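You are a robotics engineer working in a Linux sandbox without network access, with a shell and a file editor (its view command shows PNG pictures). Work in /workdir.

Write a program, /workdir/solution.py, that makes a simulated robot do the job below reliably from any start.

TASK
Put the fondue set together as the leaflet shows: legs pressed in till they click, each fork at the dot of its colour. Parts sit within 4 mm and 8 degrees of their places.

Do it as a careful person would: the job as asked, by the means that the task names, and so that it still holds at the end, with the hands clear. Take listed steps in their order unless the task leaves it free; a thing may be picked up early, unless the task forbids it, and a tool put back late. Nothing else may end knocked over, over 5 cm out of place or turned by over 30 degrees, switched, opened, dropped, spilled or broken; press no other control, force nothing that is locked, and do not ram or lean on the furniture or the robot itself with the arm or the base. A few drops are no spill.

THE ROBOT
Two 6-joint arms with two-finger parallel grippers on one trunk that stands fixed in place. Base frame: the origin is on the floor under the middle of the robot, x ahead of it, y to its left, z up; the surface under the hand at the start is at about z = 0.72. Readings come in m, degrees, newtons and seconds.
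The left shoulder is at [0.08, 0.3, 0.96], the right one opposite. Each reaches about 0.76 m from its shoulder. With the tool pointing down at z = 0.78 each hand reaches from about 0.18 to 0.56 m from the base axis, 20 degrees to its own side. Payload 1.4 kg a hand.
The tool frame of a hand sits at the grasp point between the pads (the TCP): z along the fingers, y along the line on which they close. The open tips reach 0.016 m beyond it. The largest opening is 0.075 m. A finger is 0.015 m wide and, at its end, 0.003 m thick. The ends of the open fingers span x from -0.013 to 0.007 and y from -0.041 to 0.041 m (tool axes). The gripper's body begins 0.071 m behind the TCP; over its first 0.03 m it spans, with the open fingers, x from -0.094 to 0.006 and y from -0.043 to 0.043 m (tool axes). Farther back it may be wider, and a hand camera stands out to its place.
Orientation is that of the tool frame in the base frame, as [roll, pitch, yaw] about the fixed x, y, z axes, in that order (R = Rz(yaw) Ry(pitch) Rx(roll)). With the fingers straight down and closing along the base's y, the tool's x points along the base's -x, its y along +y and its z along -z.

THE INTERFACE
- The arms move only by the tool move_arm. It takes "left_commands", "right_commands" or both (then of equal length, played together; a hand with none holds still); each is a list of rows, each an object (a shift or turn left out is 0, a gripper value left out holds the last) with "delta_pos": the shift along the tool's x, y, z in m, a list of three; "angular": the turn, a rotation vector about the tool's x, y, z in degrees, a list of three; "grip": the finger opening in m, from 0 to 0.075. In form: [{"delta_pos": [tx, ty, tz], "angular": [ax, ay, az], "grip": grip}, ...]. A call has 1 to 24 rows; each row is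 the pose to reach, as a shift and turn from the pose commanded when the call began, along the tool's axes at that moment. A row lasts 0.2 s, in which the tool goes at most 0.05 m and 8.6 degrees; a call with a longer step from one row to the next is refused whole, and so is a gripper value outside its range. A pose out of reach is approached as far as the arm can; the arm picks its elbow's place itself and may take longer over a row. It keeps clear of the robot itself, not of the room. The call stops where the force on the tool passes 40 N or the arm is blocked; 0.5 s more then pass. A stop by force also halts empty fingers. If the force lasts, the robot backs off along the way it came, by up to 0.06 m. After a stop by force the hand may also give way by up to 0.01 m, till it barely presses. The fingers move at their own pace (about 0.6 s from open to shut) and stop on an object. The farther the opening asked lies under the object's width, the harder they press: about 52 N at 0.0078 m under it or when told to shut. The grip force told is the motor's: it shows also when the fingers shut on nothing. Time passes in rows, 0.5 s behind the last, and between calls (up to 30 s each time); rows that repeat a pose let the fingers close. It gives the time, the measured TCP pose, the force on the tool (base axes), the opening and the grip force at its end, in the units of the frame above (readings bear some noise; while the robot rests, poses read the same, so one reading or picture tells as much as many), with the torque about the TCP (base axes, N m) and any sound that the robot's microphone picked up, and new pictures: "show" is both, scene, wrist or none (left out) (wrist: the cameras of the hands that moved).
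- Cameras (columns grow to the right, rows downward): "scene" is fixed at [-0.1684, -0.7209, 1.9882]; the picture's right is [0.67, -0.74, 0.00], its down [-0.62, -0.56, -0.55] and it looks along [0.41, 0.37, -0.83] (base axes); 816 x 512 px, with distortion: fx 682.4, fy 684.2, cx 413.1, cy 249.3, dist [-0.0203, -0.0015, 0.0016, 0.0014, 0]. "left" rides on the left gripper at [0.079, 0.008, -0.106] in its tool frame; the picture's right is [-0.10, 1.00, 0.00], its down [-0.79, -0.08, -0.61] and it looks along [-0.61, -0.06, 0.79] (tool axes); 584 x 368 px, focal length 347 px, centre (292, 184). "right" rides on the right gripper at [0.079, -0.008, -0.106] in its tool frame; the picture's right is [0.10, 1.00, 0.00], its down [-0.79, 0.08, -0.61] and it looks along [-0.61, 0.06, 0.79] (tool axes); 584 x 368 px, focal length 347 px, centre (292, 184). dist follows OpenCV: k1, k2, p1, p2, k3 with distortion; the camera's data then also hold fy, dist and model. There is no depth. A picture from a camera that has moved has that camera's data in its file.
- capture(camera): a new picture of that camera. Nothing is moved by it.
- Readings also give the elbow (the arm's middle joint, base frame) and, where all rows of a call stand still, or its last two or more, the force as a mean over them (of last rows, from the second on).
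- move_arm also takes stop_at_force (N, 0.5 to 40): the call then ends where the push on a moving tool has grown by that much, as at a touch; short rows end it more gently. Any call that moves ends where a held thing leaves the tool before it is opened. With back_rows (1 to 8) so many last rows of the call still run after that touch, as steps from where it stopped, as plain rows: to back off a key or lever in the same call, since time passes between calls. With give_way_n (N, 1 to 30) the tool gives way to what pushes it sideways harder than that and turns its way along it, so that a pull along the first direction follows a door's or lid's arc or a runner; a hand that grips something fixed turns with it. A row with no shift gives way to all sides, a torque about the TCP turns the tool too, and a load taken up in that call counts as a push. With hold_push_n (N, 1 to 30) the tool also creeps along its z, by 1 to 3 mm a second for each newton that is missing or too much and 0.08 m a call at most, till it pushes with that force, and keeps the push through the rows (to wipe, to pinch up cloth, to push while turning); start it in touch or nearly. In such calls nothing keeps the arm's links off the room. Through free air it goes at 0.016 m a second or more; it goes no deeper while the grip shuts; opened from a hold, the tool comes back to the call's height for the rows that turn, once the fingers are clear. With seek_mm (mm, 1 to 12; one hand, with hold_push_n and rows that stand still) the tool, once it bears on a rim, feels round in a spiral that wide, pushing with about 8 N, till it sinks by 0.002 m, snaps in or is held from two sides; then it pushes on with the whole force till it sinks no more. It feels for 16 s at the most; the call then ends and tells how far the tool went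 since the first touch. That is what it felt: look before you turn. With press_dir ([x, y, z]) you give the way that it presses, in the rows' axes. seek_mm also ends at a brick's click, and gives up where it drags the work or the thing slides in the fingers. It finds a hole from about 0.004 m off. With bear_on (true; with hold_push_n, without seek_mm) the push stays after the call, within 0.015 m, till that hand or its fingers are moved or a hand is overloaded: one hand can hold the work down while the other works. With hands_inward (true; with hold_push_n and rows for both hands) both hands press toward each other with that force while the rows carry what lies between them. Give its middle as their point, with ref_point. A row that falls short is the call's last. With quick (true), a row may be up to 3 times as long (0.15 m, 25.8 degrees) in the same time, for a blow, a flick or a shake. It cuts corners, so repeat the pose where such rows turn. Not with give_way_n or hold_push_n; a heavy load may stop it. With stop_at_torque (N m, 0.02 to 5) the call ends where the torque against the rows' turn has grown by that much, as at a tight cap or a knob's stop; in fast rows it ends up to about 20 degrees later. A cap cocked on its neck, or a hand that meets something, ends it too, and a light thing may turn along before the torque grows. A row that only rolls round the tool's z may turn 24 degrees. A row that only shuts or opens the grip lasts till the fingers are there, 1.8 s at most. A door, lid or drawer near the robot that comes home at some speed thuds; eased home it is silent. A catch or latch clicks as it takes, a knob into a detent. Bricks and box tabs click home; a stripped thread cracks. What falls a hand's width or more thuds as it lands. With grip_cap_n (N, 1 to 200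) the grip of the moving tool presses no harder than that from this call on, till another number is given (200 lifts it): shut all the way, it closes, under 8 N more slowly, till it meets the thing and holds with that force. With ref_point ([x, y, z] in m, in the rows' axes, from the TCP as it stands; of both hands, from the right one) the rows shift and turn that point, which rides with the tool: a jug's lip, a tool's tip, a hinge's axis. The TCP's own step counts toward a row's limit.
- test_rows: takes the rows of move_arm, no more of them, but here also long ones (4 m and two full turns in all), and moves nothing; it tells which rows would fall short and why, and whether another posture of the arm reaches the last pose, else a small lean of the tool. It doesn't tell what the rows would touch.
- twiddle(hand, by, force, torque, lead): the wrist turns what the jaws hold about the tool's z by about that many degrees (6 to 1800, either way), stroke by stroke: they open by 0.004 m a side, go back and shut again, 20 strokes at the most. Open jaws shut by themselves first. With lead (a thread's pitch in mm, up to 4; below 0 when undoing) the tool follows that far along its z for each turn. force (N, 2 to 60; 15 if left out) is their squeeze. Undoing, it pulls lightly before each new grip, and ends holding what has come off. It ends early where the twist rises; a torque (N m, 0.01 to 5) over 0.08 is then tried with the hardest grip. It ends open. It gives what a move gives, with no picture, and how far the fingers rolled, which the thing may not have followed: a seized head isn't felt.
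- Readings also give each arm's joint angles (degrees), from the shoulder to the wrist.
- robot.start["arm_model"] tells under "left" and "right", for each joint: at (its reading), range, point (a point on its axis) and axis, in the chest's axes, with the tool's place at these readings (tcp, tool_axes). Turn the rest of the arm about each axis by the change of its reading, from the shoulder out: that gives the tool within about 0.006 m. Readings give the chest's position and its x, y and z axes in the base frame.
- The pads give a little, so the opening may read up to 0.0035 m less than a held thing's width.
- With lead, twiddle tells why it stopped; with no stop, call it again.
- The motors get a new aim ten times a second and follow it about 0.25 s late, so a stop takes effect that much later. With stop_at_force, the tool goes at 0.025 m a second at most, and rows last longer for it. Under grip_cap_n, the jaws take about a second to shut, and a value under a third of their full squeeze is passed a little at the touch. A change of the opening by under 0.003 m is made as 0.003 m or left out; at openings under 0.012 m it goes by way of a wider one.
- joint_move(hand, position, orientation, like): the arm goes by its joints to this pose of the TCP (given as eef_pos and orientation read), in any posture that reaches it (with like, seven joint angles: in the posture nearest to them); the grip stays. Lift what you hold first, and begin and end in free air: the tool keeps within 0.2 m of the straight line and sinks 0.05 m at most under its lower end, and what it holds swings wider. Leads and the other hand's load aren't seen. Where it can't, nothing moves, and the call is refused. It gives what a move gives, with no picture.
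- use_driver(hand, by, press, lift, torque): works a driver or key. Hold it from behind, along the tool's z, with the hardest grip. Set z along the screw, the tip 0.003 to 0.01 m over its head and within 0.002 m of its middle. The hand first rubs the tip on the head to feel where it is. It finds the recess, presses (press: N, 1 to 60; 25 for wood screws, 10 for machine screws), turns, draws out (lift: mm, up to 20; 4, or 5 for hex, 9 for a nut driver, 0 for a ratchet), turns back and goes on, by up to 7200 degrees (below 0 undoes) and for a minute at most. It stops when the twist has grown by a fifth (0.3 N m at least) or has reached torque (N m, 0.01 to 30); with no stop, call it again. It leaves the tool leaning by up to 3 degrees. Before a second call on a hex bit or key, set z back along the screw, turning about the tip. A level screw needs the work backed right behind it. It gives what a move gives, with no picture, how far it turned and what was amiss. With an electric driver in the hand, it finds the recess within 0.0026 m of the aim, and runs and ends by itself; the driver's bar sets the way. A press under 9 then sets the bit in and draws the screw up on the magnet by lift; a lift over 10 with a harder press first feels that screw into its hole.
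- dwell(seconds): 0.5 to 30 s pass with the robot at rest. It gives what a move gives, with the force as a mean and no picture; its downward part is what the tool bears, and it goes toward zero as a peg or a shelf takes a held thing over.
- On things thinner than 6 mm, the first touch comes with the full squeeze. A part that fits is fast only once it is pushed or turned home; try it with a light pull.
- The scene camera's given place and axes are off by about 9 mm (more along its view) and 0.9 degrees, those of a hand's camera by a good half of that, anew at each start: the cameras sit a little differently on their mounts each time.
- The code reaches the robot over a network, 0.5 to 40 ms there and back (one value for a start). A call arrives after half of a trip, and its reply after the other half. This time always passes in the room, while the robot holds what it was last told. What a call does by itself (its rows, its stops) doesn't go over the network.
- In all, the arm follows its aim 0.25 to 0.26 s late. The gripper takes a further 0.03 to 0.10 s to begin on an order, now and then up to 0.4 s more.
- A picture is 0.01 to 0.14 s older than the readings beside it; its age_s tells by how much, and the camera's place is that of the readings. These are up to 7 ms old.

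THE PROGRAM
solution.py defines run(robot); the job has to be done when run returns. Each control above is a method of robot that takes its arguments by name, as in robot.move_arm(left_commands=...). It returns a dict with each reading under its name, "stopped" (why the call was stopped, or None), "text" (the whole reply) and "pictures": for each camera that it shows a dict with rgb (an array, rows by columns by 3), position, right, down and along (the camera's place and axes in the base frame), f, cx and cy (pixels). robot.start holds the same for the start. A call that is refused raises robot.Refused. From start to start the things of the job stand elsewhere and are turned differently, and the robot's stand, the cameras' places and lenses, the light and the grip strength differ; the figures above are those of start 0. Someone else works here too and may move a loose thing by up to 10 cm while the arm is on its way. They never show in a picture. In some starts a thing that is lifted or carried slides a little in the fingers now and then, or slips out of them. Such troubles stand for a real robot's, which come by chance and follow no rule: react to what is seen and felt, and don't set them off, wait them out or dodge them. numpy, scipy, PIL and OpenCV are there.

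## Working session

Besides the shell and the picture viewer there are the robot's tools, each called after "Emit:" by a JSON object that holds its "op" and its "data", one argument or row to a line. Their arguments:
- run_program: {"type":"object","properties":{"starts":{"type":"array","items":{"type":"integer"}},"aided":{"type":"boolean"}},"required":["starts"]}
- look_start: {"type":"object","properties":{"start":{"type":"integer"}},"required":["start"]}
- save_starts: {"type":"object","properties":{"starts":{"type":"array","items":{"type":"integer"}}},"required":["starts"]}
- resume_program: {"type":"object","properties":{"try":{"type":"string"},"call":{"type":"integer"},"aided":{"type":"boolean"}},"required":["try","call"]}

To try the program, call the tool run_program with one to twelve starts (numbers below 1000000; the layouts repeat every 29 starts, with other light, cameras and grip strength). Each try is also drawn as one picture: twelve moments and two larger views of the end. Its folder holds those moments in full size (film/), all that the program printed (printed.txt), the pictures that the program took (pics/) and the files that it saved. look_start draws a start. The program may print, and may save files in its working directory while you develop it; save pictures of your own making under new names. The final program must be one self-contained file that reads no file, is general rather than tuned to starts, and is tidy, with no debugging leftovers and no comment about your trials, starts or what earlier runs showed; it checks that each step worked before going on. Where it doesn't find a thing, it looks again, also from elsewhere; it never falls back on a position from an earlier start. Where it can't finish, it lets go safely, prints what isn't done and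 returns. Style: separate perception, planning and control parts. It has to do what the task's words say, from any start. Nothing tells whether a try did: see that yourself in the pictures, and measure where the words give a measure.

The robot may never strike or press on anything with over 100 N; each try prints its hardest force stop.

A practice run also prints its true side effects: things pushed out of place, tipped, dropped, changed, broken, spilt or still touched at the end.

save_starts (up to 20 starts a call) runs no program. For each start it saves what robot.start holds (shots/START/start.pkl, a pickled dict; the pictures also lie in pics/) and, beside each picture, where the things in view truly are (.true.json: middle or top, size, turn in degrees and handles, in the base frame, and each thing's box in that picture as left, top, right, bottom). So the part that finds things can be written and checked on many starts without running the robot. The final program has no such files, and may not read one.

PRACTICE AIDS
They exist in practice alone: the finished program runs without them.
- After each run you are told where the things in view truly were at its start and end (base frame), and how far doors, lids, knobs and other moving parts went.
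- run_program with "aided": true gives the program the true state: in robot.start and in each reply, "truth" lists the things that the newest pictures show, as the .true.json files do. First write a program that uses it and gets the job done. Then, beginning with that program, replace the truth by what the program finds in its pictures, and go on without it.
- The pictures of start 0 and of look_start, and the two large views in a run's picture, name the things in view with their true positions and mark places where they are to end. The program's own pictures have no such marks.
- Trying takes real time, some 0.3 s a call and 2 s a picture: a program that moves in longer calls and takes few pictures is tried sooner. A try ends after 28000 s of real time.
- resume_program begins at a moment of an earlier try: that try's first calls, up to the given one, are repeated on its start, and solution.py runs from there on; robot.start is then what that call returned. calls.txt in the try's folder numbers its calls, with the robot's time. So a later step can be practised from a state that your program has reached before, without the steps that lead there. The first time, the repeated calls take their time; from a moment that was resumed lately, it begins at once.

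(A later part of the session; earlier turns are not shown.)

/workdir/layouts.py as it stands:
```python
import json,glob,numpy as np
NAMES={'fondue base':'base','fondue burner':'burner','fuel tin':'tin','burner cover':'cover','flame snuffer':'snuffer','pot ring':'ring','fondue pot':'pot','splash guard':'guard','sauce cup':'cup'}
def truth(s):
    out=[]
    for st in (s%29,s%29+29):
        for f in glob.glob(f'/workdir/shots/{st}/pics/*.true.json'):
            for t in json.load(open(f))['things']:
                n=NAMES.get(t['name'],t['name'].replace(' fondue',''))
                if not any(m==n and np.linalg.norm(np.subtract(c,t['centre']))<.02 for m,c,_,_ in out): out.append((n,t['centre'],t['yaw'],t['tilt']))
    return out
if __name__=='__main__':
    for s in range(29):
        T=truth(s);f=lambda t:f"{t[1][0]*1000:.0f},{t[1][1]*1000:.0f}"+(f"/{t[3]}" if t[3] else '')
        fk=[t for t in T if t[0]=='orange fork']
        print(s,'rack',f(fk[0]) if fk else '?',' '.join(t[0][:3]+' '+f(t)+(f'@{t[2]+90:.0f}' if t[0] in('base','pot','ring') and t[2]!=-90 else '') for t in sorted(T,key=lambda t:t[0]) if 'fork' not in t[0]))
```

```bash
cd /workdir; cat src/j_job.py; cat sim.py diag.py
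```

```text
from i_hands import *

# =============================================================================
# Control: the job, step by step
# =============================================================================


class Job(Worker):
    """Puts the set together."""

    MOST_TROUBLES, MOST_STEPS = 25, 120

    def __init__(self, robot):
        super().__init__(robot)
        self.planner = Planner(self.arms.values(), self.scene)
        self.seats = {}                   # the places of the steps that have been begun
        self.lost = []                    # the things that have to be found again
        self.dragged = np.zeros(3)        # how far the hands have moved the base
        self.is_checked = True            # whether the set has been looked over since the last mishap

    def read_colours(self, seats):
        """Gives each place in the rail the fork that has the colour of its dot."""
        arm, scene, forks = self.arms["right"], self.scene, self.scene.named("fork")
        rack, caps, dots = Body(FULL_RACK, scene.rack.pose), [None] * 6, [None] * 6
        self.make_way(arm)
        for swing, slant in ((0, 50), (25, 35), (-25, 60)):
            points = np.array([apply(fork.pose, UP * 0.075) for fork in forks])
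            if self.aim(arm, points, 0.27, looking(yaw_of(scene.rack.pose) - 60 + swing, slant + 5), *forks):
                view = self.snap(arm)
                if orient(view, [rack], 0.008) is not None:
                    caps = [cap_tint(view, fork, scene.things(fork)) if tint is None else tint for fork, tint in zip(forks, caps)]
                shot('caps', [view], [rack])  # dev
            points = apply(scene.base.pose, np.insert(DOTS, 2, RAIL + 1, axis=1) * MM)
            if self.aim(arm, points, 0.27, looking(yaw_of(scene.base.pose) + swing, slant - 5)):
                view = self.look(arm)
                dots = [dot_tint(view, scene.base, dot, scene.things()) if tint is None else tint for dot, tint in zip(DOTS, dots)]
                shot('dots', [view], [scene.base])  # dev
            if all(tint is not None for tint in caps + dots):
                for seat, k in zip(seats, match_colours(caps, dots)):
                    seat.wants = forks[k]
                log('colours', match_colours(caps, dots), 'caps', np.array(caps) * 10, 'dots', np.array(dots) * 10)  # dev
                return
        raise Trouble("the colours of the forks and the dots are not all to be seen")

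    def open_seats(self):
        """The empty places of the first step that is not done."""
        for name in STEPS:
            if name not in self.seats:
                seats = self.scene.seats(name)
                if name == "fork":
                    self.read_colours(seats)
                self.seats[name] = sorted(seats, key=lambda seat: -seat.at[0] if name != "fork" else -seat.at[1])
            seats = [seat for seat in self.seats[name] if all(part.seat is not seat for part in self.scene.parts)]
            if seats:
                return seats
        return []

    def fetch(self, plan):
        """Takes a part as the plan, a function, says; plans anew if the part lies otherwise. Returns the Transfer."""
        for _ in range(2):
            part, transfer = plan()
            if not transfer:
                raise Trouble(f"there is no way to take the {part.name}")
            log('====', part.name, transfer.side, transfer.cost, 'from', part.place / MM, 'lean', 180 - tilt_of(transfer.take.tool), 'grip', transfer.grip.tool[:3, 3] / MM, 'open', transfer.take.gap / MM)  # dev
            self.planner.tried.append((part, transfer.side, transfer.grip))
            if self.approach(part, transfer):
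                break
            self.planner.tried.pop()
        self.take(part, transfer)
        return transfer

    def park(self, part, transfer):
        """Takes a part and puts it down where it is better placed."""
        transfers = [transfer]
        transfer = self.fetch(lambda: (part, transfers.pop() if transfers else self.planner.between(part, transfer.rest)))
        self.set_down(self.arms[transfer.side], [transfer.rest, *self.planner.parking_places(part, transfer.rest[:3, 3])])
        checkpoint('park')  # dev

    def shift_base(self, goal):
        haul, before = self.planner.haul(goal), self.scene.base.place
        log('==== haul', (goal[:3, 3] - before) / MM, haul and haul[0].side)  # dev
        if not haul:
            raise Trouble("the base cannot be moved")
        try:
            self.drag_base(*haul, goal)
        finally:
            self.dragged += self.scene.base.place - before
        checkpoint('haul')  # dev

    def free(self, part):
        """Moves what keeps the hands from a part, if anything does. Returns whether something was moved."""
        planner = self.planner
        if planner.effort(part) < planner.EASY:
            return False
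        blocker = planner.blocker(part)
        transfer = blocker and planner.relay(blocker, avoid=[Body(ELBOW_ROOM, pose(p=part.middle))])
        if transfer:
            self.park(blocker, transfer)
            return True
        goal = planner.base_aside(part)
        if goal is not None:
            self.shift_base(goal)
        return goal is not None

    def fill(self, seats):
        """Brings a part to the first of these seats, or does what has to be done before that."""
        planner = self.planner
        part, transfer = planner.direct(seats)
        cost = transfer.cost if transfer else np.inf
        if cost > planner.EASY and not (part.stuck and transfer):
            if self.free(part):
                return
            relay = planner.relay(part, seats[0], cost - planner.RELAY)
            if relay:
                self.park(part, relay)
                return
        plans = [(part, transfer)]
        transfer = self.fetch(lambda: plans.pop() if plans else planner.direct(seats))
        self.deliver(self.arms[transfer.side], seats[0])
        checkpoint(part.name)  # dev
        if norm(self.dragged) > 0.03:
            self.push_base_back()

    def push_base_back(self):
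        """Slides the base back to about where it stood, as far as there is room."""
        for rest in (0.005, 0.02, 0.03):
            goal = shifted(self.scene.base.pose, unit(self.dragged) * rest - self.dragged)
            if self.planner.haul(goal):
                return self.shift_base(goal)

    def find(self, thing):
        """Finds a lost thing again; a part may turn out to sit in its place."""
        if thing is self.scene.base:
            self.relocate_base()
        else:
            taken = [part.seat for part in self.scene.parts]
            seats = [seat for seat in self.seats.get(thing.name, ()) if seat not in taken and seat.wants in (None, thing)]
            self.search(thing, [thing.origin, *(seat.pose for seat in seats)])
            if thing.name != "leg":
                thing.seat = next((seat for seat in seats if seat.holds(thing.pose)), None)
        self.lost.remove(thing)

    def check(self):
        """Looks the set over from several sides; a part that is not in its place counts as lost."""
        scene = self.scene
        views = self.circle(scene.base.middle[None], [(True, 0, 35, 0.33), (False, 0, 40, 0.33), (True, 30, 55, 0.33)])
        views = [view for view in views if orient(view, [scene.base], 0.012, scene.things()) is not None]
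        for part in scene.assembly()[1:] if views else ():
            seen = Part(part.kind, part.pose)
            share = track(views, seen, scene.things(part), 0.006, 3)
            log('check', part.name, share, (seen.place - part.seat.pose[:3, 3]) / MM, tilt_of(seen.pose))  # dev
            if share is not None and part.name != "leg" and (share < 0.25 or share > LIKELY and not part.seat.holds(seen.pose)):
                self.lost.append(part)
        shot('check', views, scene.assembly(), scene.things())  # dev
        for part in self.lost:
            part.seat = None
        self.is_checked = True

    def step(self):
        """Does the next thing that is called for. Returns whether there was any."""
        holder = next((arm for arm in self.arms.values() if arm.part), None)
        if self.scene.base in self.lost:
            self.find(self.scene.base)
        elif holder:
            self.set_down(holder, self.planner.parking_places(holder.part, holder.part.middle))
        elif self.lost:
            self.find(self.lost[0])
        elif not self.is_checked:
            self.check()
        elif self.open_seats():
            self.fill(self.open_seats())
            self.is_checked = bool(self.scene.loose())
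        else:
            return False
        return True

    def assemble(self):
        troubles = []
        for _ in range(self.MOST_STEPS):
            try:
                if not self.step():
                    return
            except Trouble as trouble:
                log('Trouble', trouble)  # dev
                troubles.append((str(trouble), len(self.scene.loose())))
                if len(troubles) > self.MOST_TROUBLES or troubles.count(troubles[-1]) > (4 if isinstance(trouble, Lost) else 2):
                    raise
                print(f"Trying again: {trouble}.")
                if isinstance(trouble, Lost) and trouble.thing not in self.lost:
                    self.lost.append(trouble.thing)
                checkpoint('trouble')  # dev

    def finish(self):
        """Lets go of what is still held, takes the hands clear and tells what is not done."""
        for arm in self.arms.values():
            with suppress(Trouble):
                if arm.part:
                    self.set_down(arm, self.planner.parking_places(arm.part, arm.part.middle))
        for arm in self.arms.values():
            with suppress(Trouble):
                self.make_way(arm)
        seated = [part.name for part in self.scene.parts if part.seat]
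        undone = [f"{kind.count - seated.count(name)} x {name}" for name, kind in KINDS.items() if seated.count(name) < kind.count]
        print(f"Not in place: {', '.join(undone)}." if undone else "The fondue set is put together.")

    def run(self):
        try:
            if not self.scene.base:  # dev
                self.survey()  # dev
                checkpoint('survey')  # dev
            #final self.survey()
            self.assemble()
        except Trouble as trouble:
            print(f"Giving up: {trouble}.")
        self.finish()
import os;os.environ['OMP_NUM_THREADS']='1'
import sys,time;sys.path.insert(0,'/workdir/src')
from j_job import *
from layouts import truth
np.set_printoptions(precision=3,suppress=True,linewidth=170)
class Rob:
    def __init__(s):
        s.start={}
        for side in SIDES:
            out=-30*SIGN[side];T=pose(attitude(out,20),SHOULDER[side]+heading(out)*.3+UP*.07)
            s.start.update({side+'_eef_pos':T[:3,3],side+'_orientation':Rotation.from_matrix(T[:3,:3]).as_euler('xyz',degrees=True),side+'_finger_gap':.075})
def world(s):
    j=Job(Rob());sc=j.scene;T=truth(s)
    o=[t for t in T if t[0]=='orange fork'][0][1];sc.rack=Body(RACK_SHAPE,pose(p=(o[0]+.09,o[1]-.003,MAT)),'rack')
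    for n,c,yaw,tilt in T:
        if n=='base': sc.base=Body(BASE,pose(rot_z(yaw+90),(c[0],c[1],MAT)),'base')
        elif 'fork' not in n:
            k=KINDS[n];R=rot_z(yaw-90 if n=='pot' else yaw+90)
            if tilt: R=rot_y(tilt if c[0]>.4 else -tilt)@R
            m=k.shape.bounds.mean(0) if n!='ring' else [0,0,.006]
            sc.parts.append(Part(k,pose(R,np.array(c)-R@m)))
    for x,y in ((.45,.2),(.55,.2)):
        if len(sc.named('cup'))<4: sc.parts.append(Part(KINDS['cup'],pose(p=(x,y,MAT))))
    if not sc.named('snuffer'): sc.parts.append(Part(KINDS['snuffer'],pose(p=(.28,-.27,MAT))))
    H=sc.rack.pose@pose(p=HOLDERS_AT);sc.holders=[Body(HOLDER,H@T,'holder') for T in HOLDERS_IN_ROW]
    sc.parts+=[Part(KINDS['leg'],h.pose) for h in sc.holders]+[Part(KINDS['fork'],sc.rack.pose@T) for T in FORKS_IN_RACK]
    sc.leaflet=Body(LEAFLET,sc.rack.pose@pose(p=(.32,.16,TABLE-MAT)),'leaflet')
    return j
if __name__=='__main__':
  for s in map(int,sys.argv[1:]):
    j=world(s);sc=j.scene;t=time.time();out=[]
    def fetch(plan):
        part,tr=plan()
        if not tr: raise Trouble('no way '+part.name)
        j.arms[tr.side].part=part;j.last=tr;return tr
    def set_down(arm,places): out.append(f'park {arm.part.name} {j.last.cost:.1f} {(places[0][:2,3]*1000).round()}');arm.part.pose=places[0];arm.part=None
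    def deliver(arm,seat):
        if j.last.cost>2.2: out.append(f'{arm.part.name} {j.last.cost:.1f}')
        arm.part.pose,arm.part.seat=seat.pose,seat;arm.part=None
    def drag(arm,hold,goal): out.append(f'haul {((goal[:2,3]-sc.base.place[:2])*1000).round()}');sc.move_base(goal)
    def colours(seats):
        for seat,k in zip(seats,[2,4,1,5,0,3]): seat.wants=sc.named('fork')[k]
    j.fetch,j.set_down,j.deliver,j.drag_base,j.read_colours,j.check=fetch,set_down,deliver,drag,colours,lambda:setattr(j,'is_checked',True)
    import j_job;j_job.log=lambda *a:0
    try:
        for _ in range(40):
            if not j.step(): break
        else: out.append('LOOP')
    except Trouble as e: out.append(f'FAIL {e}')
    print(s,f'{time.time()-t:.0f}s',' | '.join(out),(j.dragged*1000).round(),flush=True)
from sim import *
from collections import Counter
def why(st,grip,tool):
    side=st.arm.side;g=min(grip.width+.011,OPEN)
    bad=[b.name or 'fix' for b in st.room.bodies if Room([b],-9).bodies and min(Room.gaps(type('R',(),dict(floor=-9,bodies=[b],backs=[inverse(b.pose)],low=np.full((1,3),-9.),high=np.full((1,3),9.)))(),np.vstack([np.c_[apply(tool,hand_balls(g)[:,:3]),hand_balls(g)[:,3]],arm_balls(side,solve(side,tool)[0])])))<MM]
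    if (apply(tool,hand_balls(g)[:,:3])[:,2]-hand_balls(g)[:,3]).min()<TABLE+MM: bad.append('floor')
    if not bad and not st.arm.reaches(tool): bad.append('reach')
    return ','.join(bad) or 'way'
if __name__=='__main__':
  for a in sys.argv[1:]:
    s,name=a.split(':');j=world(int(s));sc=j.scene;P=Planner(j.arms.values(),sc)
    part=min(sc.named(name),key=lambda p:p.place[0]);t=time.time();e=P.effort(part);print(a,part.place,round(tilt_of(part.pose)),'effort',e,f'{time.time()-t:.1f}s')
    if e>2:
      for st in P.sources(part):
        C=Counter(why(st,g,st.tools[i,k]) for i,g in enumerate(st.grips) for k in range(st.costs.shape[1]) if np.isfinite(st.costs[i,k]) and (i+k)%3==0)
        print('  ',st.arm.side,C.most_common(9))
```

```bash
cd /workdir; cat src/d_edges.py; cat layouts.py; cat d3.py; cat sub.py lg show.py ck.py
```

```text
from a_geometry import *

# =============================================================================
# Perception: fitting shapes to the edges in pictures
# =============================================================================

EDGE_STRENGTH = 0.045     # relative brightness change per pixel at which an edge counts half
SLOPE_UNIT = 1 / 8192
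DIRECTIONS = 12


class View(Body):
    """One picture, with the camera's pose and the bodies that may block its sight."""

    def __init__(self, picture, T, screens=(), wood=np.zeros(3)):
        super().__init__(None, T, "camera")
        self.rgb = np.ascontiguousarray(picture["rgb"])
        self.f = picture["f"]
        self.centre = np.array([picture["cx"], picture["cy"]]) - 0.5
        self.size = np.array(self.rgb.shape[1::-1])
        self.screens = list(screens)      # (shape, pose in the camera's frame, margin)
        self.wood = wood                  # the tint that the table has for this camera
        self.kept = {}                    # what has been worked out from the picture, shared with copies

    def shrunk(self, factor):
        """This view at a lower resolution, in which a rougher guess still meets the edges."""
        if factor not in self.kept:
            rgb = cv2.resize(self.rgb, None, fx=1 / factor, fy=1 / factor, interpolation=cv2.INTER_AREA)
            cx, cy = (self.centre + 0.5) / factor
            self.kept[factor] = View({"rgb": rgb, "f": self.f / factor, "cx": cx, "cy": cy}, self.pose, self.screens)
        self.kept[factor].pose, self.kept[factor].wood = self.pose, self.wood
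        return self.kept[factor]

    @property
    def slopes(self):
        """Relative gradients along x and y of the brightness and of two colour contrasts."""
        if "slopes" not in self.kept:
            image = cv2.GaussianBlur(self.rgb.astype(np.float32), (0, 0), 0.7)
            level = cv2.GaussianBlur(image, (0, 0), 3) + 14
            mix = np.array([[1 / 3, 1 / 3, 1 / 3], [0.8, 0, -0.8], [-0.75, 1.5, -0.75]], np.float32)
            self.kept["slopes"] = [cv2.transform(cv2.Sobel(image, -1, *order) / (8 * SLOPE_UNIT * level), mix)
                                   .astype(np.int16) for order in ((1, 0), (0, 1))]
        return self.kept["slopes"]

    @property
    def energy(self):
        """One map for each edge direction: high near such an edge, about zero in clutter."""
        if "energy" not in self.kept:
            gx, gy = (slope * np.float32(SLOPE_UNIT) for slope in self.slopes)
            xx, xy, yy = (gx * gx).sum(2), (gx * gy).sum(2), (gy * gy).sum(2)
            total = xx + yy + 1e-12
            strength = total / (total + EDGE_STRENGTH ** 2)
            maps = []
            for angle in np.pi * np.arange(DIRECTIONS) / DIRECTIONS:
                c, s = np.float32(np.cos(angle)), np.float32(np.sin(angle))
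                part = ((c * c * xx + 2 * c * s * xy + s * s * yy) / total) ** 2
                maps.append(cv2.GaussianBlur(part * part * strength, (0, 0), 1.3))
            maps = np.array(maps)
            self.kept["energy"] = np.pad(np.round(120 * (maps - maps.mean(0))).astype(np.int8), ((0, 0), (1, 1), (1, 1)))
        return self.kept["energy"]

    def project(self, points):
        """Pixels and depths of points in the world."""
        p = (np.asarray(points) - self.pose[:3, 3]) @ self.pose[:3, :3]
        depth = np.maximum(p[..., 2], 1e-3)
        return self.centre + self.f * p[..., :2] / depth[..., None], depth

    def inside(self, pixels, border=3):
        return np.all((pixels > border) & (pixels < self.size - 1 - border), axis=-1)

    def sees(self, points, bodies=()):
        """Which world points are in the picture, and hidden neither by a hand nor by the bodies."""
        pixels, depth = self.project(points)
        seen = self.inside(pixels) & (depth > 0.02)
        blockers = [(Body(shape, self.pose @ T), margin) for shape, T, margin in self.screens]
        rays = unit(points - self.place)
        for body, margin in blockers + [(body, -0.3 * MM) for body in bodies]:
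            middle, radius = body.middle - self.place, body.shape.radius + 2 * MM
            near = seen & (rays @ middle > (np.sqrt(middle @ middle - radius ** 2) if norm(middle) > radius else -np.inf))
            if near.any():
                back = inverse(body.pose)
                seen[near] = ~body.shape.hides(apply(back, self.place), apply(back, points[near]), margin)
        return seen

    def tints(self, points):
        """How much redder than blue, greener than purple and brighter than the table these points look."""
        columns, rows = np.clip(np.round(self.project(points)[0]).astype(int), 0, self.size - 1).T
        red, green, blue = np.log(self.rgb[rows, columns].T + 4.0)
        return np.c_[red - blue, green - (red + blue) / 2, (red + green + blue) / 3] - self.wood


def sample(image, pixels):
    return cv2.remap(image, pixels.astype(np.float32), None, cv2.INTER_LINEAR, borderMode=cv2.BORDER_REPLICATE)


class Trace:
    """The edge points of one body that one view should show."""

    def __init__(self, view, body, others=(), keep=None):
        self.view, self.body = view, body
        points, tangents, spacing = body.shape.outline(apply(inverse(body.pose), view.pose[:3, 3]))
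        seen = np.ones(len(points), bool) if keep is None else keep(points)
        seen[seen] = view.sees(apply(body.pose, points[seen]), [body, *(b for b in others if b is not body)])
        self.points, self.tangents, self.spacing = points[seen], tangents[seen], spacing[seen]
        pixels, _, share = self.project()
        cells = np.unique((pixels // 4) @ (1, 1000), return_inverse=True)[1]
        self.spacing = self.spacing / np.maximum(np.bincount(cells, share)[cells] / 1.9, 1)     # edges that coincide count once

    def __len__(self):
        return len(self.points)

    def project(self):
        """Pixels, normals in the picture, and each point's share of the edge (1 for 3 pixels)."""
        world = apply(self.body.pose, self.points)
        pixels = self.view.project(world)[0]
        along = self.view.project(world + self.tangents @ self.body.pose[:3, :3].T * 1e-4)[0] - pixels
        share = np.minimum(norm(along, axis=1) * self.spacing / 3e-4, 1.5)
        along = unit(along)
        return pixels, np.c_[-along[:, 1], along[:, 0]], share * self.view.inside(pixels)

    def match(self, reach):
        """For each point: how far off along its normal an edge lies, and how well that is supported."""
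        pixels, normals, share = self.project()
        stride = 0.5 if reach < 2.5 else 1.0
        steps = np.arange(-np.ceil(2.5 * reach + 1), np.ceil(2.5 * reach + 1) + 0.1, stride)
        line = pixels[:, None] + steps[:, None] * normals[:, None]
        across, change = np.c_[normals[:, 1], -normals[:, 0]][:, None], 0
        gx, gy = self.view.slopes
        for k in (-1.2, 0, 1.2):
            at = line + k * across
            change = change + sample(gx, at) * normals[:, None, :1] + sample(gy, at) * normals[:, None, 1:]
        size = norm(change, axis=2) * (SLOPE_UNIT / 3)
        before, here, after = size[:, :-2], size[:, 1:-1], size[:, 2:]
        bend = np.minimum(before - 2 * here + after, -1e-9)
        offsets = steps[1:-1] + stride * np.clip(0.5 * (before - after) / bend, -1, 1)
        strength = (here > before) * (here >= after) * here ** 2 / (here ** 2 + EDGE_STRENGTH ** 2)
        belief = strength * np.exp(-0.5 * (offsets / reach) ** 2)
        odds = belief ** 2
        offset = (odds * offsets).sum(1) / (odds.sum(1) + 1e-12)
        return offset, belief.max(1), normals, share

    def support(self, reach=1.0):
        """The length of edge that is found and that is expected, across each of six directions."""
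        if not len(self):
            return np.zeros((2, 6))
        _, belief, normals, share = self.match(reach)
        across = share[:, None] * (normals @ heading(np.arange(0, 180, 30.0))[:, :2].T) ** 2
        return np.array([belief @ across, across.sum(0)])

    def scan(self, shifts, most=120):
        """The edge energy that the body would collect after each of these shifts in the world."""
        _, normals, share = self.project()
        pick = slice(None, None, max(1, len(self) // most))
        bins = np.round(np.arctan2(normals[pick, 1], normals[pick, 0]) / np.pi * DIRECTIONS).astype(int) % DIRECTIONS
        view = self.view
        points = ((apply(self.body.pose, self.points[pick]) - view.pose[:3, 3]) @ view.pose[:3, :3]).astype(np.float32)
        x, y, z = (points[:, k] + (shifts @ view.pose[:3, k]).astype(np.float32)[:, None] for k in range(3))
        scale = np.float32(view.f) / np.maximum(z, np.float32(0.01))
        u, v = (np.clip(w * scale + np.float32(c + 1.5), 0, n + 1).astype(np.int32)
                for w, c, n in zip((x, y), view.centre, view.size))
        return view.energy[bins, v, u] @ share[pick].astype(np.float32) * (share.sum() / (120 * share[pick].sum() + 1e-9))

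    def equations(self, reach):
        """Weighted offsets and how they change with a step of the body and of the camera."""
        offset, belief, normals, share = self.match(reach)
        view, world = self.view, apply(self.body.pose, self.points)
        p = (world - view.pose[:3, 3]) @ view.pose[:3, :3]
        local = np.c_[normals, -(normals * p[:, :2]).sum(1) / p[:, 2]] * (view.f / p[:, 2:])
        g = local @ view.pose[:3, :3].T
        weight = np.sqrt(share * belief) / (0.6 + 0.7 * reach)
        of_body = np.c_[g, np.cross(world - self.body.pose[:3, 3], g)]
        of_camera = -np.c_[g, np.cross(world - view.pose[:3, 3], g)]
        return offset * weight, of_body * weight[:, None], of_camera * weight[:, None]


def spread(shift, angle):
    """Weights of a prior that allows this shift (mm) and turn (degrees), each one number or three."""
    return np.diag(1 / np.r_[np.broadcast_to(shift, 3) * MM, np.radians(np.broadcast_to(angle, 3))])


def fit(pairs, priors, others=(), reaches=(4, 2.5, 1.5, 1, 1)):
    """Moves the bodies and cameras that have a prior till the edges of (view, body) pairs match.

    priors maps each of them to (expected pose, weights). Returns each one's covariance.
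    """
    slot = {body: slice(6 * i, 6 * i + 6) for i, body in enumerate(priors)}
    for n, reach in enumerate(reaches):
        if n in (0, len(reaches) // 2):
            traces = [t for t in (Trace(*pair[:2], others, *pair[2:]) for pair in pairs) if len(t)]
        for _ in range(2):
            H, b = np.zeros((6 * len(slot),) * 2), np.zeros(6 * len(slot))
            for body, (expected, weights) in priors.items():
                H[slot[body], slot[body]] += weights.T @ weights
                b[slot[body]] += weights.T @ weights @ step_between(body.pose, expected)
            for trace in traces:
                offset, *slopes = trace.equations(reach)
                parts = [(slot[k], J) for k, J in zip((trace.body, trace.view), slopes) if k in slot]
                for i, J in parts:
                    b[i] += J.T @ offset
                    for j, K in parts:
                        H[i, j] += J.T @ K
            step = np.linalg.solve(H, b)
            for body, i in slot.items():
                body.pose = nudged(body.pose, step[i])
    covariance = np.linalg.inv(H)
    return {body: covariance[i, i] for body, i in slot.items()}
import json,glob,numpy as np
NAMES={'fondue base':'base','fondue burner':'burner','fuel tin':'tin','burner cover':'cover','flame snuffer':'snuffer','pot ring':'ring','fondue pot':'pot','splash guard':'guard','sauce cup':'cup'}
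def truth(s):
    out=[]
    for st in (s%29,s%29+29):
        for f in glob.glob(f'/workdir/shots/{st}/pics/*.true.json'):
            for t in json.load(open(f))['things']:
                n=NAMES.get(t['name'],t['name'].replace(' fondue',''))
                if not any(m==n and np.linalg.norm(np.subtract(c,t['centre']))<.02 for m,c,_,_ in out): out.append((n,t['centre'],t['yaw'],t['tilt']))
    return out
if __name__=='__main__':
    for s in range(29):
        T=truth(s);f=lambda t:f"{t[1][0]*1000:.0f},{t[1][1]*1000:.0f}"+(f"/{t[3]}" if t[3] else '')
        fk=[t for t in T if t[0]=='orange fork']
        print(s,'rack',f(fk[0]) if fk else '?',' '.join(t[0][:3]+' '+f(t)+(f'@{t[2]+90:.0f}' if t[0] in('base','pot','ring') and t[2]!=-90 else '') for t in sorted(T,key=lambda t:t[0]) if 'fork' not in t[0]))
from diag import *
for s,name,k in ((23,'cup',0),(24,'cup',0),(26,'cup',None)):
    j=world(s);sc=j.scene;P=j.planner
    cups=sc.named('cup');part=max(cups,key=lambda p:p.place[0]) if k==0 else min(cups,key=lambda p:tilt_of(p.pose)*-1)
    oth=[c for c in cups if c is not part]+sc.named('leg')
    print(s,part.place,P.effort(part),P.effort(part,*oth),P.effort(part,*oth,sc.base),P.effort(part,*oth,sc.base,*sc.holders))
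    for st in P.sources(part,*oth):
        C=Counter((why(st,g,st.tools[i,k]),round(180-tilt_of(st.tools[i,k]))) for i,g in enumerate(st.grips) for k in range(st.costs.shape[1]) if np.isfinite(st.costs[i,k]))
        print('  ',st.arm.side,C.most_common(7))
j=world(26);sc=j.scene
for n in ('burner','tin'): print(n,j.planner.effort(sc.named(n)[0]))
def sub(f,a,b,n=1):
    f='/workdir/src/'+f+'.py';s=open(f).read();assert a in s,(f,a);open(f,'w').write(s.replace(a,b,n))
def between(f,a,b,new):
    "replace from marker a up to (not including) marker b (None: end)"
    f='/workdir/src/'+f+'.py';s=open(f).read();i=s.index(a);j=s.index(b,i+1) if b else len(s);open(f,'w').write(s[:i]+new+s[j:])
#!/bin/bash
# lg RUN [pattern]: condensed log
f=$(ls -d /workdir/runs/$1*|head -1)/log.txt
grep -E "${2:-====|hover|pressed|pecked|FOUND|clicked|down|PLACED|Trouble|Error|line [0-9]+|caps|missing}" $f | sed 's/ bias.*//' | cut -c1-${3:-130}
import os;os.environ['OMP_NUM_THREADS']='1'
import sys;sys.path.insert(0,'/workdir/src')
from j_job import *
from tools import draw,mont
import devhooks,glob
np.set_printoptions(precision=2,suppress=True,linewidth=170)
def pixels(d,v): v.rgb=cv2.imdecode(v.rgb,1)
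def get(d,n):
    d=glob.glob(f'runs/{d}*')[0] if not d.startswith('runs') else d
    f=glob.glob(f'{d}/shots/{int(n):04d}_*.pkl')[0];V,B,O=devhooks.load(f)
    for v in V: pixels(d,v)
    return V,B,O,os.path.basename(f)[:-4]
if __name__=='__main__':
    # show.py RUN zoom n1 n2 ...   (zoom 1 = whole picture)
    d=sys.argv[1];z=int(sys.argv[2]);ims=[];lab=[]
    for n in sys.argv[3:]:
        V,B,O,name=get(d,n)
        for v in V: ims.append(draw(v,B,O,z,(440,368) if z>1 else None));lab.append(name+v.tag[1][0])
    mont(ims,3 if z>1 else 2,'v/a.png',1,lab)
from show import *
class R: count=0
def job(d,n):
    j=devhooks.load(glob.glob(f'runs/{d}*/ck_{n}.pkl')[0],R())[0];return j
def gaps(j,a,tool=None):
    r=j.room(a);t=a.tool if tool is None else tool
    out=[(round(Room([b],-9).clearance(a.side,t[None],a.gap)[0]*1000),b.name) for b in r.bodies];return [o for o in out if o[0]<25]
```

```bash
cd /workdir; cat src/e_perception.py
```

```text
from c_models import *
from d_edges import *

# =============================================================================
# Perception: finding the camera's seat, the base and the parts
# =============================================================================

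LIKELY, SURE = 0.5, 0.6      # shares of a body's edges that have to show


def find_mount(side, picture, gap):
    """Where a hand's camera truly sits, from the outline of the fingers in its picture."""
    view, hand = View(picture, np.eye(4)), Body(finger_outline(gap), inverse(CAMERA_MOUNT[side]))
    expected, shifts = hand.pose, lattice(0.013, (0.0012, 0.001, 0.0012), hand.pose[:3, :3])
    hand.pose = shifted(hand.pose, shifts[Trace(view, hand).scan(shifts).argmax()])
    fit([(view, hand)], {hand: (expected, spread(5, 0.35))}, reaches=(2, 1.5, 1, 1))
    return inverse(hand.pose)


def support(views, body, others=()):
    """The share of a body's edges that the views show, in their weakest direction, and the edges' length."""
    found, length = np.array([Trace(view, body, others).support() for view in views]).transpose(1, 0, 2)
    mean = found.sum() / (length.sum() + 1e-9)
    weakest = ((found + 5 * mean) / (length + 5)).min(1)
    weights = np.sqrt(length.sum(1))
    return float(weakest @ weights / (weights.sum() + 1e-9)), float(length.sum() / 3)


def orient(view, bodies, reach, others=()):
    """Finds the camera's pose, within a reach, from bodies that stand still. Returns its covariance, or None."""
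    expected, others = view.pose, [*bodies, *others]
    bodies = [body for body in bodies if view.inside(view.project(body.skin[::5])[0]).any()]
    step, swing = (0.002, round(reach / 0.014) * 2) if reach > 0.01 else (0.001, 0)
    rolls, shifts = range(-swing, swing + 1, 2), lattice((reach, reach, min(reach, 0.012)), (step, step, 3 * step), expected[:3, :3])
    best = -np.inf, expected
    for roll in rolls:
        view.pose = expected @ pose(rot_z(roll))
        traces = [trace for trace in (Trace(view.shrunk(2), body, others) for body in bodies) if len(trace) > 10]
        if traces:
            scores = sum(trace.scan(shifts) for trace in traces) * (1 - 0.15 * (norm(shifts, axis=1) / shifts.max()) ** 2)
            best = max(best, (scores.max(), shifted(view.pose, -shifts[scores.argmax()])), key=lambda b: b[0])
    view.pose = best[1]
    covariance = fit([(view, body) for body in bodies], {view: (expected, spread(reach / 3 / MM, reach / 0.01))},
                     others, (5, 4, 3, 2, 1.5, 1) if reach > 0.01 else (3, 2, 1.5, 1))
    shares, lengths = np.reshape([support([view], body, others) for body in bodies], (-1, 2)).T
    if lengths.sum() > 60 and shares @ lengths > 0.45 * lengths.sum():
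        return covariance[view]
    view.pose = expected
    return None


def track(views, part, others, reach, angle, poses=()):
    """Fits a part that lies at its last pose, or else within a reach of it or of one of some others.

    Returns the share of its edges that show; None if the views could hardly show any.
    """
    expected, best = part.pose, (-1.0, None)
    if sum(Trace(view, part, others).project()[2].sum() for view in views) < 20:
        return None
    step = np.maximum(np.divide(reach, 7), MM)
    coarse = [view.shrunk(int(np.clip(1.4 * step.max() * view.f / norm(view.place - part.middle), 1, 4))) for view in views]
    for start, doubt in ((expected, 0), (likeliest(coarse, part, [expected, *poses], lattice(reach, step), others), 0.05)):
        part.pose = start
        fit([(view, part) for view in views], {part: (start, spread(0.4 * np.divide(reach, MM), angle))}, others, (3, 2, 1.5, 1))
        best = max(best, (support(views, part, others)[0] - doubt, part.pose), key=lambda b: b[0])
    part.pose = best[1]
    if len(part.kind.turns) == len(ROUND):
        part.pose = pose(align(expected[:3, 2], part.pose[:3, 2]) @ expected[:3, :3], part.place)
    return best[0]


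def guesses(views, shape, centre, reach, yaws, count):
    """The likeliest places of a large upright body near a point, from shrunk views."""
    small, shifts, found = [view.shrunk(3) for view in views], lattice((0.04, 0.04, 0), 0.005), []
    for tile, yaw in product(lattice((*reach, 0), 0.08), yaws):
        body = Body(shape, pose(rot_z(yaw), centre + tile))
        traces = [trace for trace in (Trace(view, body) for view in small) if len(trace) > 20]
        if traces:
            scores = sum(trace.scan(shifts, 200) for trace in traces)
            found.append((scores.max(), shifted(body.pose, shifts[scores.argmax()])))
    best = []
    for _, T in sorted(found, key=lambda f: -f[0]):
        if len(best) < count and all(distance > 0.03 or angle > 12 for distance, angle in (apart(T, B) for B in best)):
            best.append(T)
    return best


def find_base(view):
    """The base, as one picture of a camera that is not yet calibrated shows it, or None."""
    expected, best = view.pose, (0, None)
    for T in guesses([view], BASE, np.array([0.43, -0.06, MAT]), (0.09, 0.17), range(0, 360, 6), 5):
        base = Body(BASE, T, "base")
        if orient(view, [base], 0.04) is not None:
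            share, length = support([view], base)
            T = expected @ inverse(view.pose) @ T
            if share > 0.62 and length > 250 and share * length > best[0]:
                best = share * length, Body(BASE, pose(rot_z(yaw_of(T)), (*T[:2, 3], MAT)), "base")
        view.pose = expected
    return best[1]


def table_tint(views, base):
    """The tint of the bare table round the base."""
    points = lattice((0.25, 0.42, 0), 0.012) + (0.52, base.place[1], MAT)
    tints = np.vstack([view.shrunk(2).tints(points[view.sees(points, [base])]) for view in views])
    return np.median(tints[tints[:, 2] > np.median(tints[:, 2]) - 0.7], axis=0)


def colours(tints):
    """Which of these tints count as each colour."""
    warm, green, light = tints.T
    return {"blue": warm < -0.8, "grey": (warm > -0.8) & (warm < -0.27), "black": light < -0.8,
            "green": (green > 0.07 + 0.25 * np.maximum(warm, 0)) & (warm < 0.65),
            "brass": (warm > 0.35) & (green > 0.12), "orange": (warm > 0.2) & (green < 0.01)}


def has_its_colours(views, part, others):
    inner = part.middle + 0.93 * (part.skin - part.middle)
    tints = np.vstack([view.tints(inner[view.sees(inner, others)]) for view in views])
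    found = colours(tints)
    return len(tints) > 20 and all(found[name].mean() >= share for name, share in part.kind.colours.items())


def best_views(views, body, others, count):
    """The views that show the most of a body, the nearer ones counting more."""
    points = body.skin[::max(1, len(body.shape.skin) // 25)]
    worth = np.array([view.sees(points, others).mean() ** 2 / norm(view.place - body.middle) for view in views])
    return [views[k] for k in np.argsort(-worth)[:count] if worth[k] > 0.15 * worth.max()]


def fit_loosely(views, body, prior, others):
    """Fits a body to views whose poses are each a little off. Returns its support, and the views as moved."""
    views = [copy(view) for view in views]
    fit([(view, body) for view in views],
        {body: (body.pose, prior), **{view: (view.pose, spread(1.5, 0.25)) for view in views}}, others)
    share, length = support(views, body, others)
    return share * min(1.0, length / 60), views


def likeliest(views, body, poses, shifts, others):
    """The best of these poses of a body, each after the best of the shifts."""
    best = -np.inf, body.pose
    for T in poses:
        traces = [trace for trace in (Trace(view, body.at(T), others) for view in views) if len(trace) > 5]
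        if traces:
            scores = sum(trace.scan(shifts, 60) for trace in traces) / np.sqrt(sum(t.project()[2].sum() for t in traces) + 20)
            if scores.max() > best[0]:
                best = scores.max(), shifted(T, shifts[scores.argmax()])
    return best[1]


def find_fixture(views, others, shape, T, reach, swing):
    """The pose of a large upright body that stands within this reach and swing of a pose, or None."""
    body, best = Body(shape, T), (0.4, None)
    views = best_views(views, body, others, 8)
    for body.pose in guesses(views, shape, body.place, reach, yaw_of(T) + np.arange(-swing, swing + 1, 3), 3):
        share = fit_loosely(best_views(views, body, others, 6), body, spread(5, (0.3, 0.3, 3)), others)[0]
        best = max(best, (share, pose(rot_z(yaw_of(body.pose)), (*body.place[:2], T[2, 3]))), key=lambda b: b[0])
    return best[1]


def find_fixtures(views, scene):
    """Adds to the scene the rack with its forks, the holders with their legs and the leaflet, if the views show them."""
    rack = find_fixture(views, scene.things(), FULL_RACK, pose(p=(0.39, -0.54, MAT)), (0.09, 0.09), 9)
    holders = None if rack is None else find_fixture(views, scene.things(), FULL_HOLDERS, rack @ pose(p=HOLDERS_AT), (0, 0), 3)
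    if holders is not None:
        scene.rack = Body(RACK_SHAPE, rack, "rack")
        scene.holders = [Body(HOLDER, holders @ T, "holder") for T in HOLDERS_IN_ROW]
        scene.parts += [Part(KINDS["fork"], rack @ T) for T in FORKS_IN_RACK]
        scene.parts += [Part(KINDS["leg"], holder.pose) for holder in scene.holders]
        leaflet = find_fixture(views, scene.things(), LEAFLET, rack @ pose(p=(0.32, 0.16, TABLE - MAT)), (0.09, 0.09), 18)
        scene.leaflet = None if leaflet is None else Body(LEAFLET, leaflet, "leaflet")


class ColourMap:
    """For each cell of the table, the share of the views that see each colour at a height above it."""

    CELL = 0.005

    def __init__(self, views, scene, height):
        xs, ys = np.arange(0.13, 0.86, self.CELL), np.arange(-0.74, 0.46, self.CELL)
        self.cells = np.stack(np.meshgrid(xs, ys, [0.0], indexing="ij"), -1)[:, :, 0]
        points = self.cells.reshape(-1, 3)
        points[:, 2] = scene.ground(points)
        on_board, points, total = points[:, 2] > MAT + MM, points + UP * height, np.zeros(len(points))
        free = TABLE_TOP.distance(apply(inverse(scene.rack.pose), points)) < 0.008
        if scene.leaflet:
            free &= LEAFLET.distance(apply(inverse(scene.leaflet.pose), points)) > 0.01
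        shares = {name: np.zeros(len(points)) for name in colours(np.zeros((0, 3)))}
        for view in views:
            seen = free & view.sees(points, scene.things())
            weight = (0.3 / norm(points[seen] - view.place, axis=1)) ** 2
            total[seen] += weight
            for name, found in colours(view.shrunk(2).tints(points[seen])).items():
                shares[name][seen] += weight * found
        shares["orange"][on_board] = 0
        self.shares = {name: (share / (total + 0.1)).reshape(len(xs), -1) for name, share in shares.items()}
        self.known = (total / (total + 0.1)).reshape(len(xs), -1)

    def spots(self, kind, attitudes):
        """Places where a patch of a kind's size and colours stands out, the clearest first."""
        share = sum(self.shares[name] for name in kind.colours)
        half = int(kind.shape.radius / self.CELL) + 4
        under = lattice((half * self.CELL, half * self.CELL, 0), self.CELL) - UP * 0.3
        scores = np.zeros_like(share)
        for R in attitudes:
            back = inverse(pose(R, -R @ kind.shape.bounds.mean(0)))
            patch = kind.shape.hides(apply(back, UP * 50), apply(back, under)).reshape(2 * half + 1, -1).astype(np.float32)
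            around = cv2.dilate(patch, np.ones((7, 7))) - cv2.dilate(patch, np.ones((3, 3)))
            inside, outside, known = (cv2.filter2D(image, -1, mask / mask.sum())
                                      for image, mask in ((share, patch), (share, around), (self.known, around)))
            scores = np.maximum(scores, inside - outside / (known + 0.02))
        peaks = (scores >= cv2.dilate(scores, np.ones((half | 1, half | 1)))) & (scores > 0.09)
        return self.cells[peaks][np.argsort(-scores[peaks])]


def attitudes(kind, fallen):
    """Groups of the ways in which a part may stand, or lie once it has fallen over."""
    turns = list(rot_z([0] if len(kind.turns) == len(ROUND) else np.arange(0, 360 / len(kind.turns), 10)))
    if not fallen:
        tilts = (14, 27) if len(turns) == 1 else (12,)
        return [turns, [turn(heading(yaw) * tilt) @ R for tilt in tilts for yaw in range(0, 360, 60) for R in turns]]
    on_side, upside_down = [rot_z(yaw) @ rot_y(90) for yaw in range(0, 360, 15)], [R @ rot_y(180) for R in turns]
    return [on_side] if kind.is_rod else [upside_down] if kind.shape.radius > 0.06 else [on_side, upside_down]


def recognise(views, scene, kind, poses, reach, grounded=True):
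    """The support for a part of this kind within a reach of one of these poses, and that part."""
    part, others = Part(kind, poses[0]), scene.things()
    chosen = best_views(views, part, others, 5)
    if not chosen:
        return 0.0, part
    part.pose = likeliest([view.shrunk(2) for view in chosen[:4]], part, poses,
                          lattice((reach, reach, 0.005), (0.003, 0.003, 0.005)), others)
    share, moved = fit_loosely(chosen, part, spread(5, 12), others)
    if kind.name == "pot" and share > 0.4:
        part.pose = likeliest([view.shrunk(2) for view in best_views(views, part, others, 10)], Body(HANDLE, part.pose),
                              part.pose @ pose(rot_z(np.arange(0, 360, 4))), lattice(0, 1), others)
        share, moved = fit_loosely(chosen, part, spread(5, 12), others)
    hover = (part.skin[:, 2] - scene.ground(part.skin)).min() * grounded
    clash = min(body.shape.distance(apply(inverse(body.pose), part.skin)).min() for body in others)
    if share < LIKELY or abs(hover) > 0.012 or clash < -0.006 or not has_its_colours(moved, part, others):
        return 0.0, part
    sight = unit(np.mean([unit(part.middle - view.place) for view in chosen], axis=0))
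    part.pose = shifted(part.pose, sight * hover / max(-sight[2], 0.5))
    return share, part


def recognise_at(views, scene, kind, spots, fallen, reach=None):
    """The best supported part of this kind that stands, or has fallen over, at one of these spots."""
    best = 0.0, None
    for ways, spot in product(attitudes(kind, fallen), spots):
        if best[0] < SURE:
            poses = [kind.resting(R, spot) for R in ways]
            best = max(best, recognise(views, scene, kind, poses, reach or 0.013 + 0.17 * kind.shape.radius), key=lambda b: b[0])
    return best


def candidates(views, scene, kind, colour_map, fallen, wanted):
    """The supports and the parts of one kind that the views show where the map has its colours, the surest first."""
    spots = [spot for spot in colour_map.spots(kind, attitudes(kind, fallen)[0])
             if all(norm((spot - part.middle)[:2]) > 0.02 and
                    part.shape.distance(apply(inverse(part.pose), [spot + UP * 0.012]))[0] > 0.01 for part in scene.parts)]
    found = []
    for spot in spots[:wanted + 7]:
        if sum(share > SURE for share, _ in found) < wanted:
            share, part = recognise_at(views, scene, kind, [spot], fallen)
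            if share > LIKELY and all(norm(part.middle - rival.middle) > 0.02 for _, rival in found):
                found.append((share, part))
    return sorted(found, key=lambda f: -f[0])[:wanted]


def find_parts(views, scene):
    """Adds to the scene the missing parts that the views show standing on the table."""
    maps = {}
    for name in ("pot", "guard", "ring", "cover", "tin", "cup", "burner", "snuffer"):
        kind, height = KINDS[name], 0.04 if name == "pot" else 0.012
        if kind in scene.missing():
            maps[height] = maps.get(height) or ColourMap(views, scene, height)
            scene.parts += [part for _, part in candidates(views, scene, kind, maps[height], False, kind.count - len(scene.named(name)))]


def find_again(views, scene, kind, poses):
    """The support and the pose of a part that has got away: at one of some poses, under the first of them, or anywhere."""
    def findings():
        for T in poses:
            yield recognise(views, scene, kind, [T], 0.012, False)
        colour_map = ColourMap(views, scene, 0.04 if kind.name == "pot" else 0.012)
        spots = np.array(sorted(lattice((0.05, 0.05, 0), 0.05), key=norm)) + Body(kind.shape, poses[0]).middle
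        spots[:, 2] = scene.ground(spots)
        for fallen in (True,) if kind.is_rod else (False, True):
            yield from candidates(views, scene, kind, colour_map, fallen, 1)
            yield recognise_at(views, scene, kind, spots, fallen, 0.027)

    best = 0.0, None
    for share, part in findings():
        log('  finding', share, part and part.place / MM, part and tilt_of(part.pose))  # dev
        if share > best[0]:
            best = share, part.pose
        if share > SURE:
            break
    return best


def tint_of(view, points, others):
    """The colour that a view shows at these points, as one tint, or None."""
    seen = view.sees(points, others)
    return np.median(view.tints(points[seen]), axis=0) if seen.sum() >= 4 else None


def cap_tint(view, fork, others):
    toward = unit(apply(inverse(fork.pose), view.place) * (1, 1, 0))
    points = [rot_z(angle) @ toward * 7 + UP * z for angle in (-30, -10, 10, 30) for z in (70, 73, 76, 79)]
    return tint_of(view, apply(fork.pose, np.array(points) * MM), others)


def dot_tint(view, base, dot, others):
    return tint_of(view, apply(on_base(base, dot, RAIL + 0.5), lattice((0.002, 0.002, 0), MM)), others)


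def match_colours(caps, dots):
    """For each dot, the number of the cap that has its colour."""
    caps, dots = (np.subtract(tints, np.mean(tints, axis=0)) * (1, 1.5, 0.6) for tints in (caps, dots))
    return linear_sum_assignment(((dots[:, None] - caps) ** 2).sum(2))[1]
```

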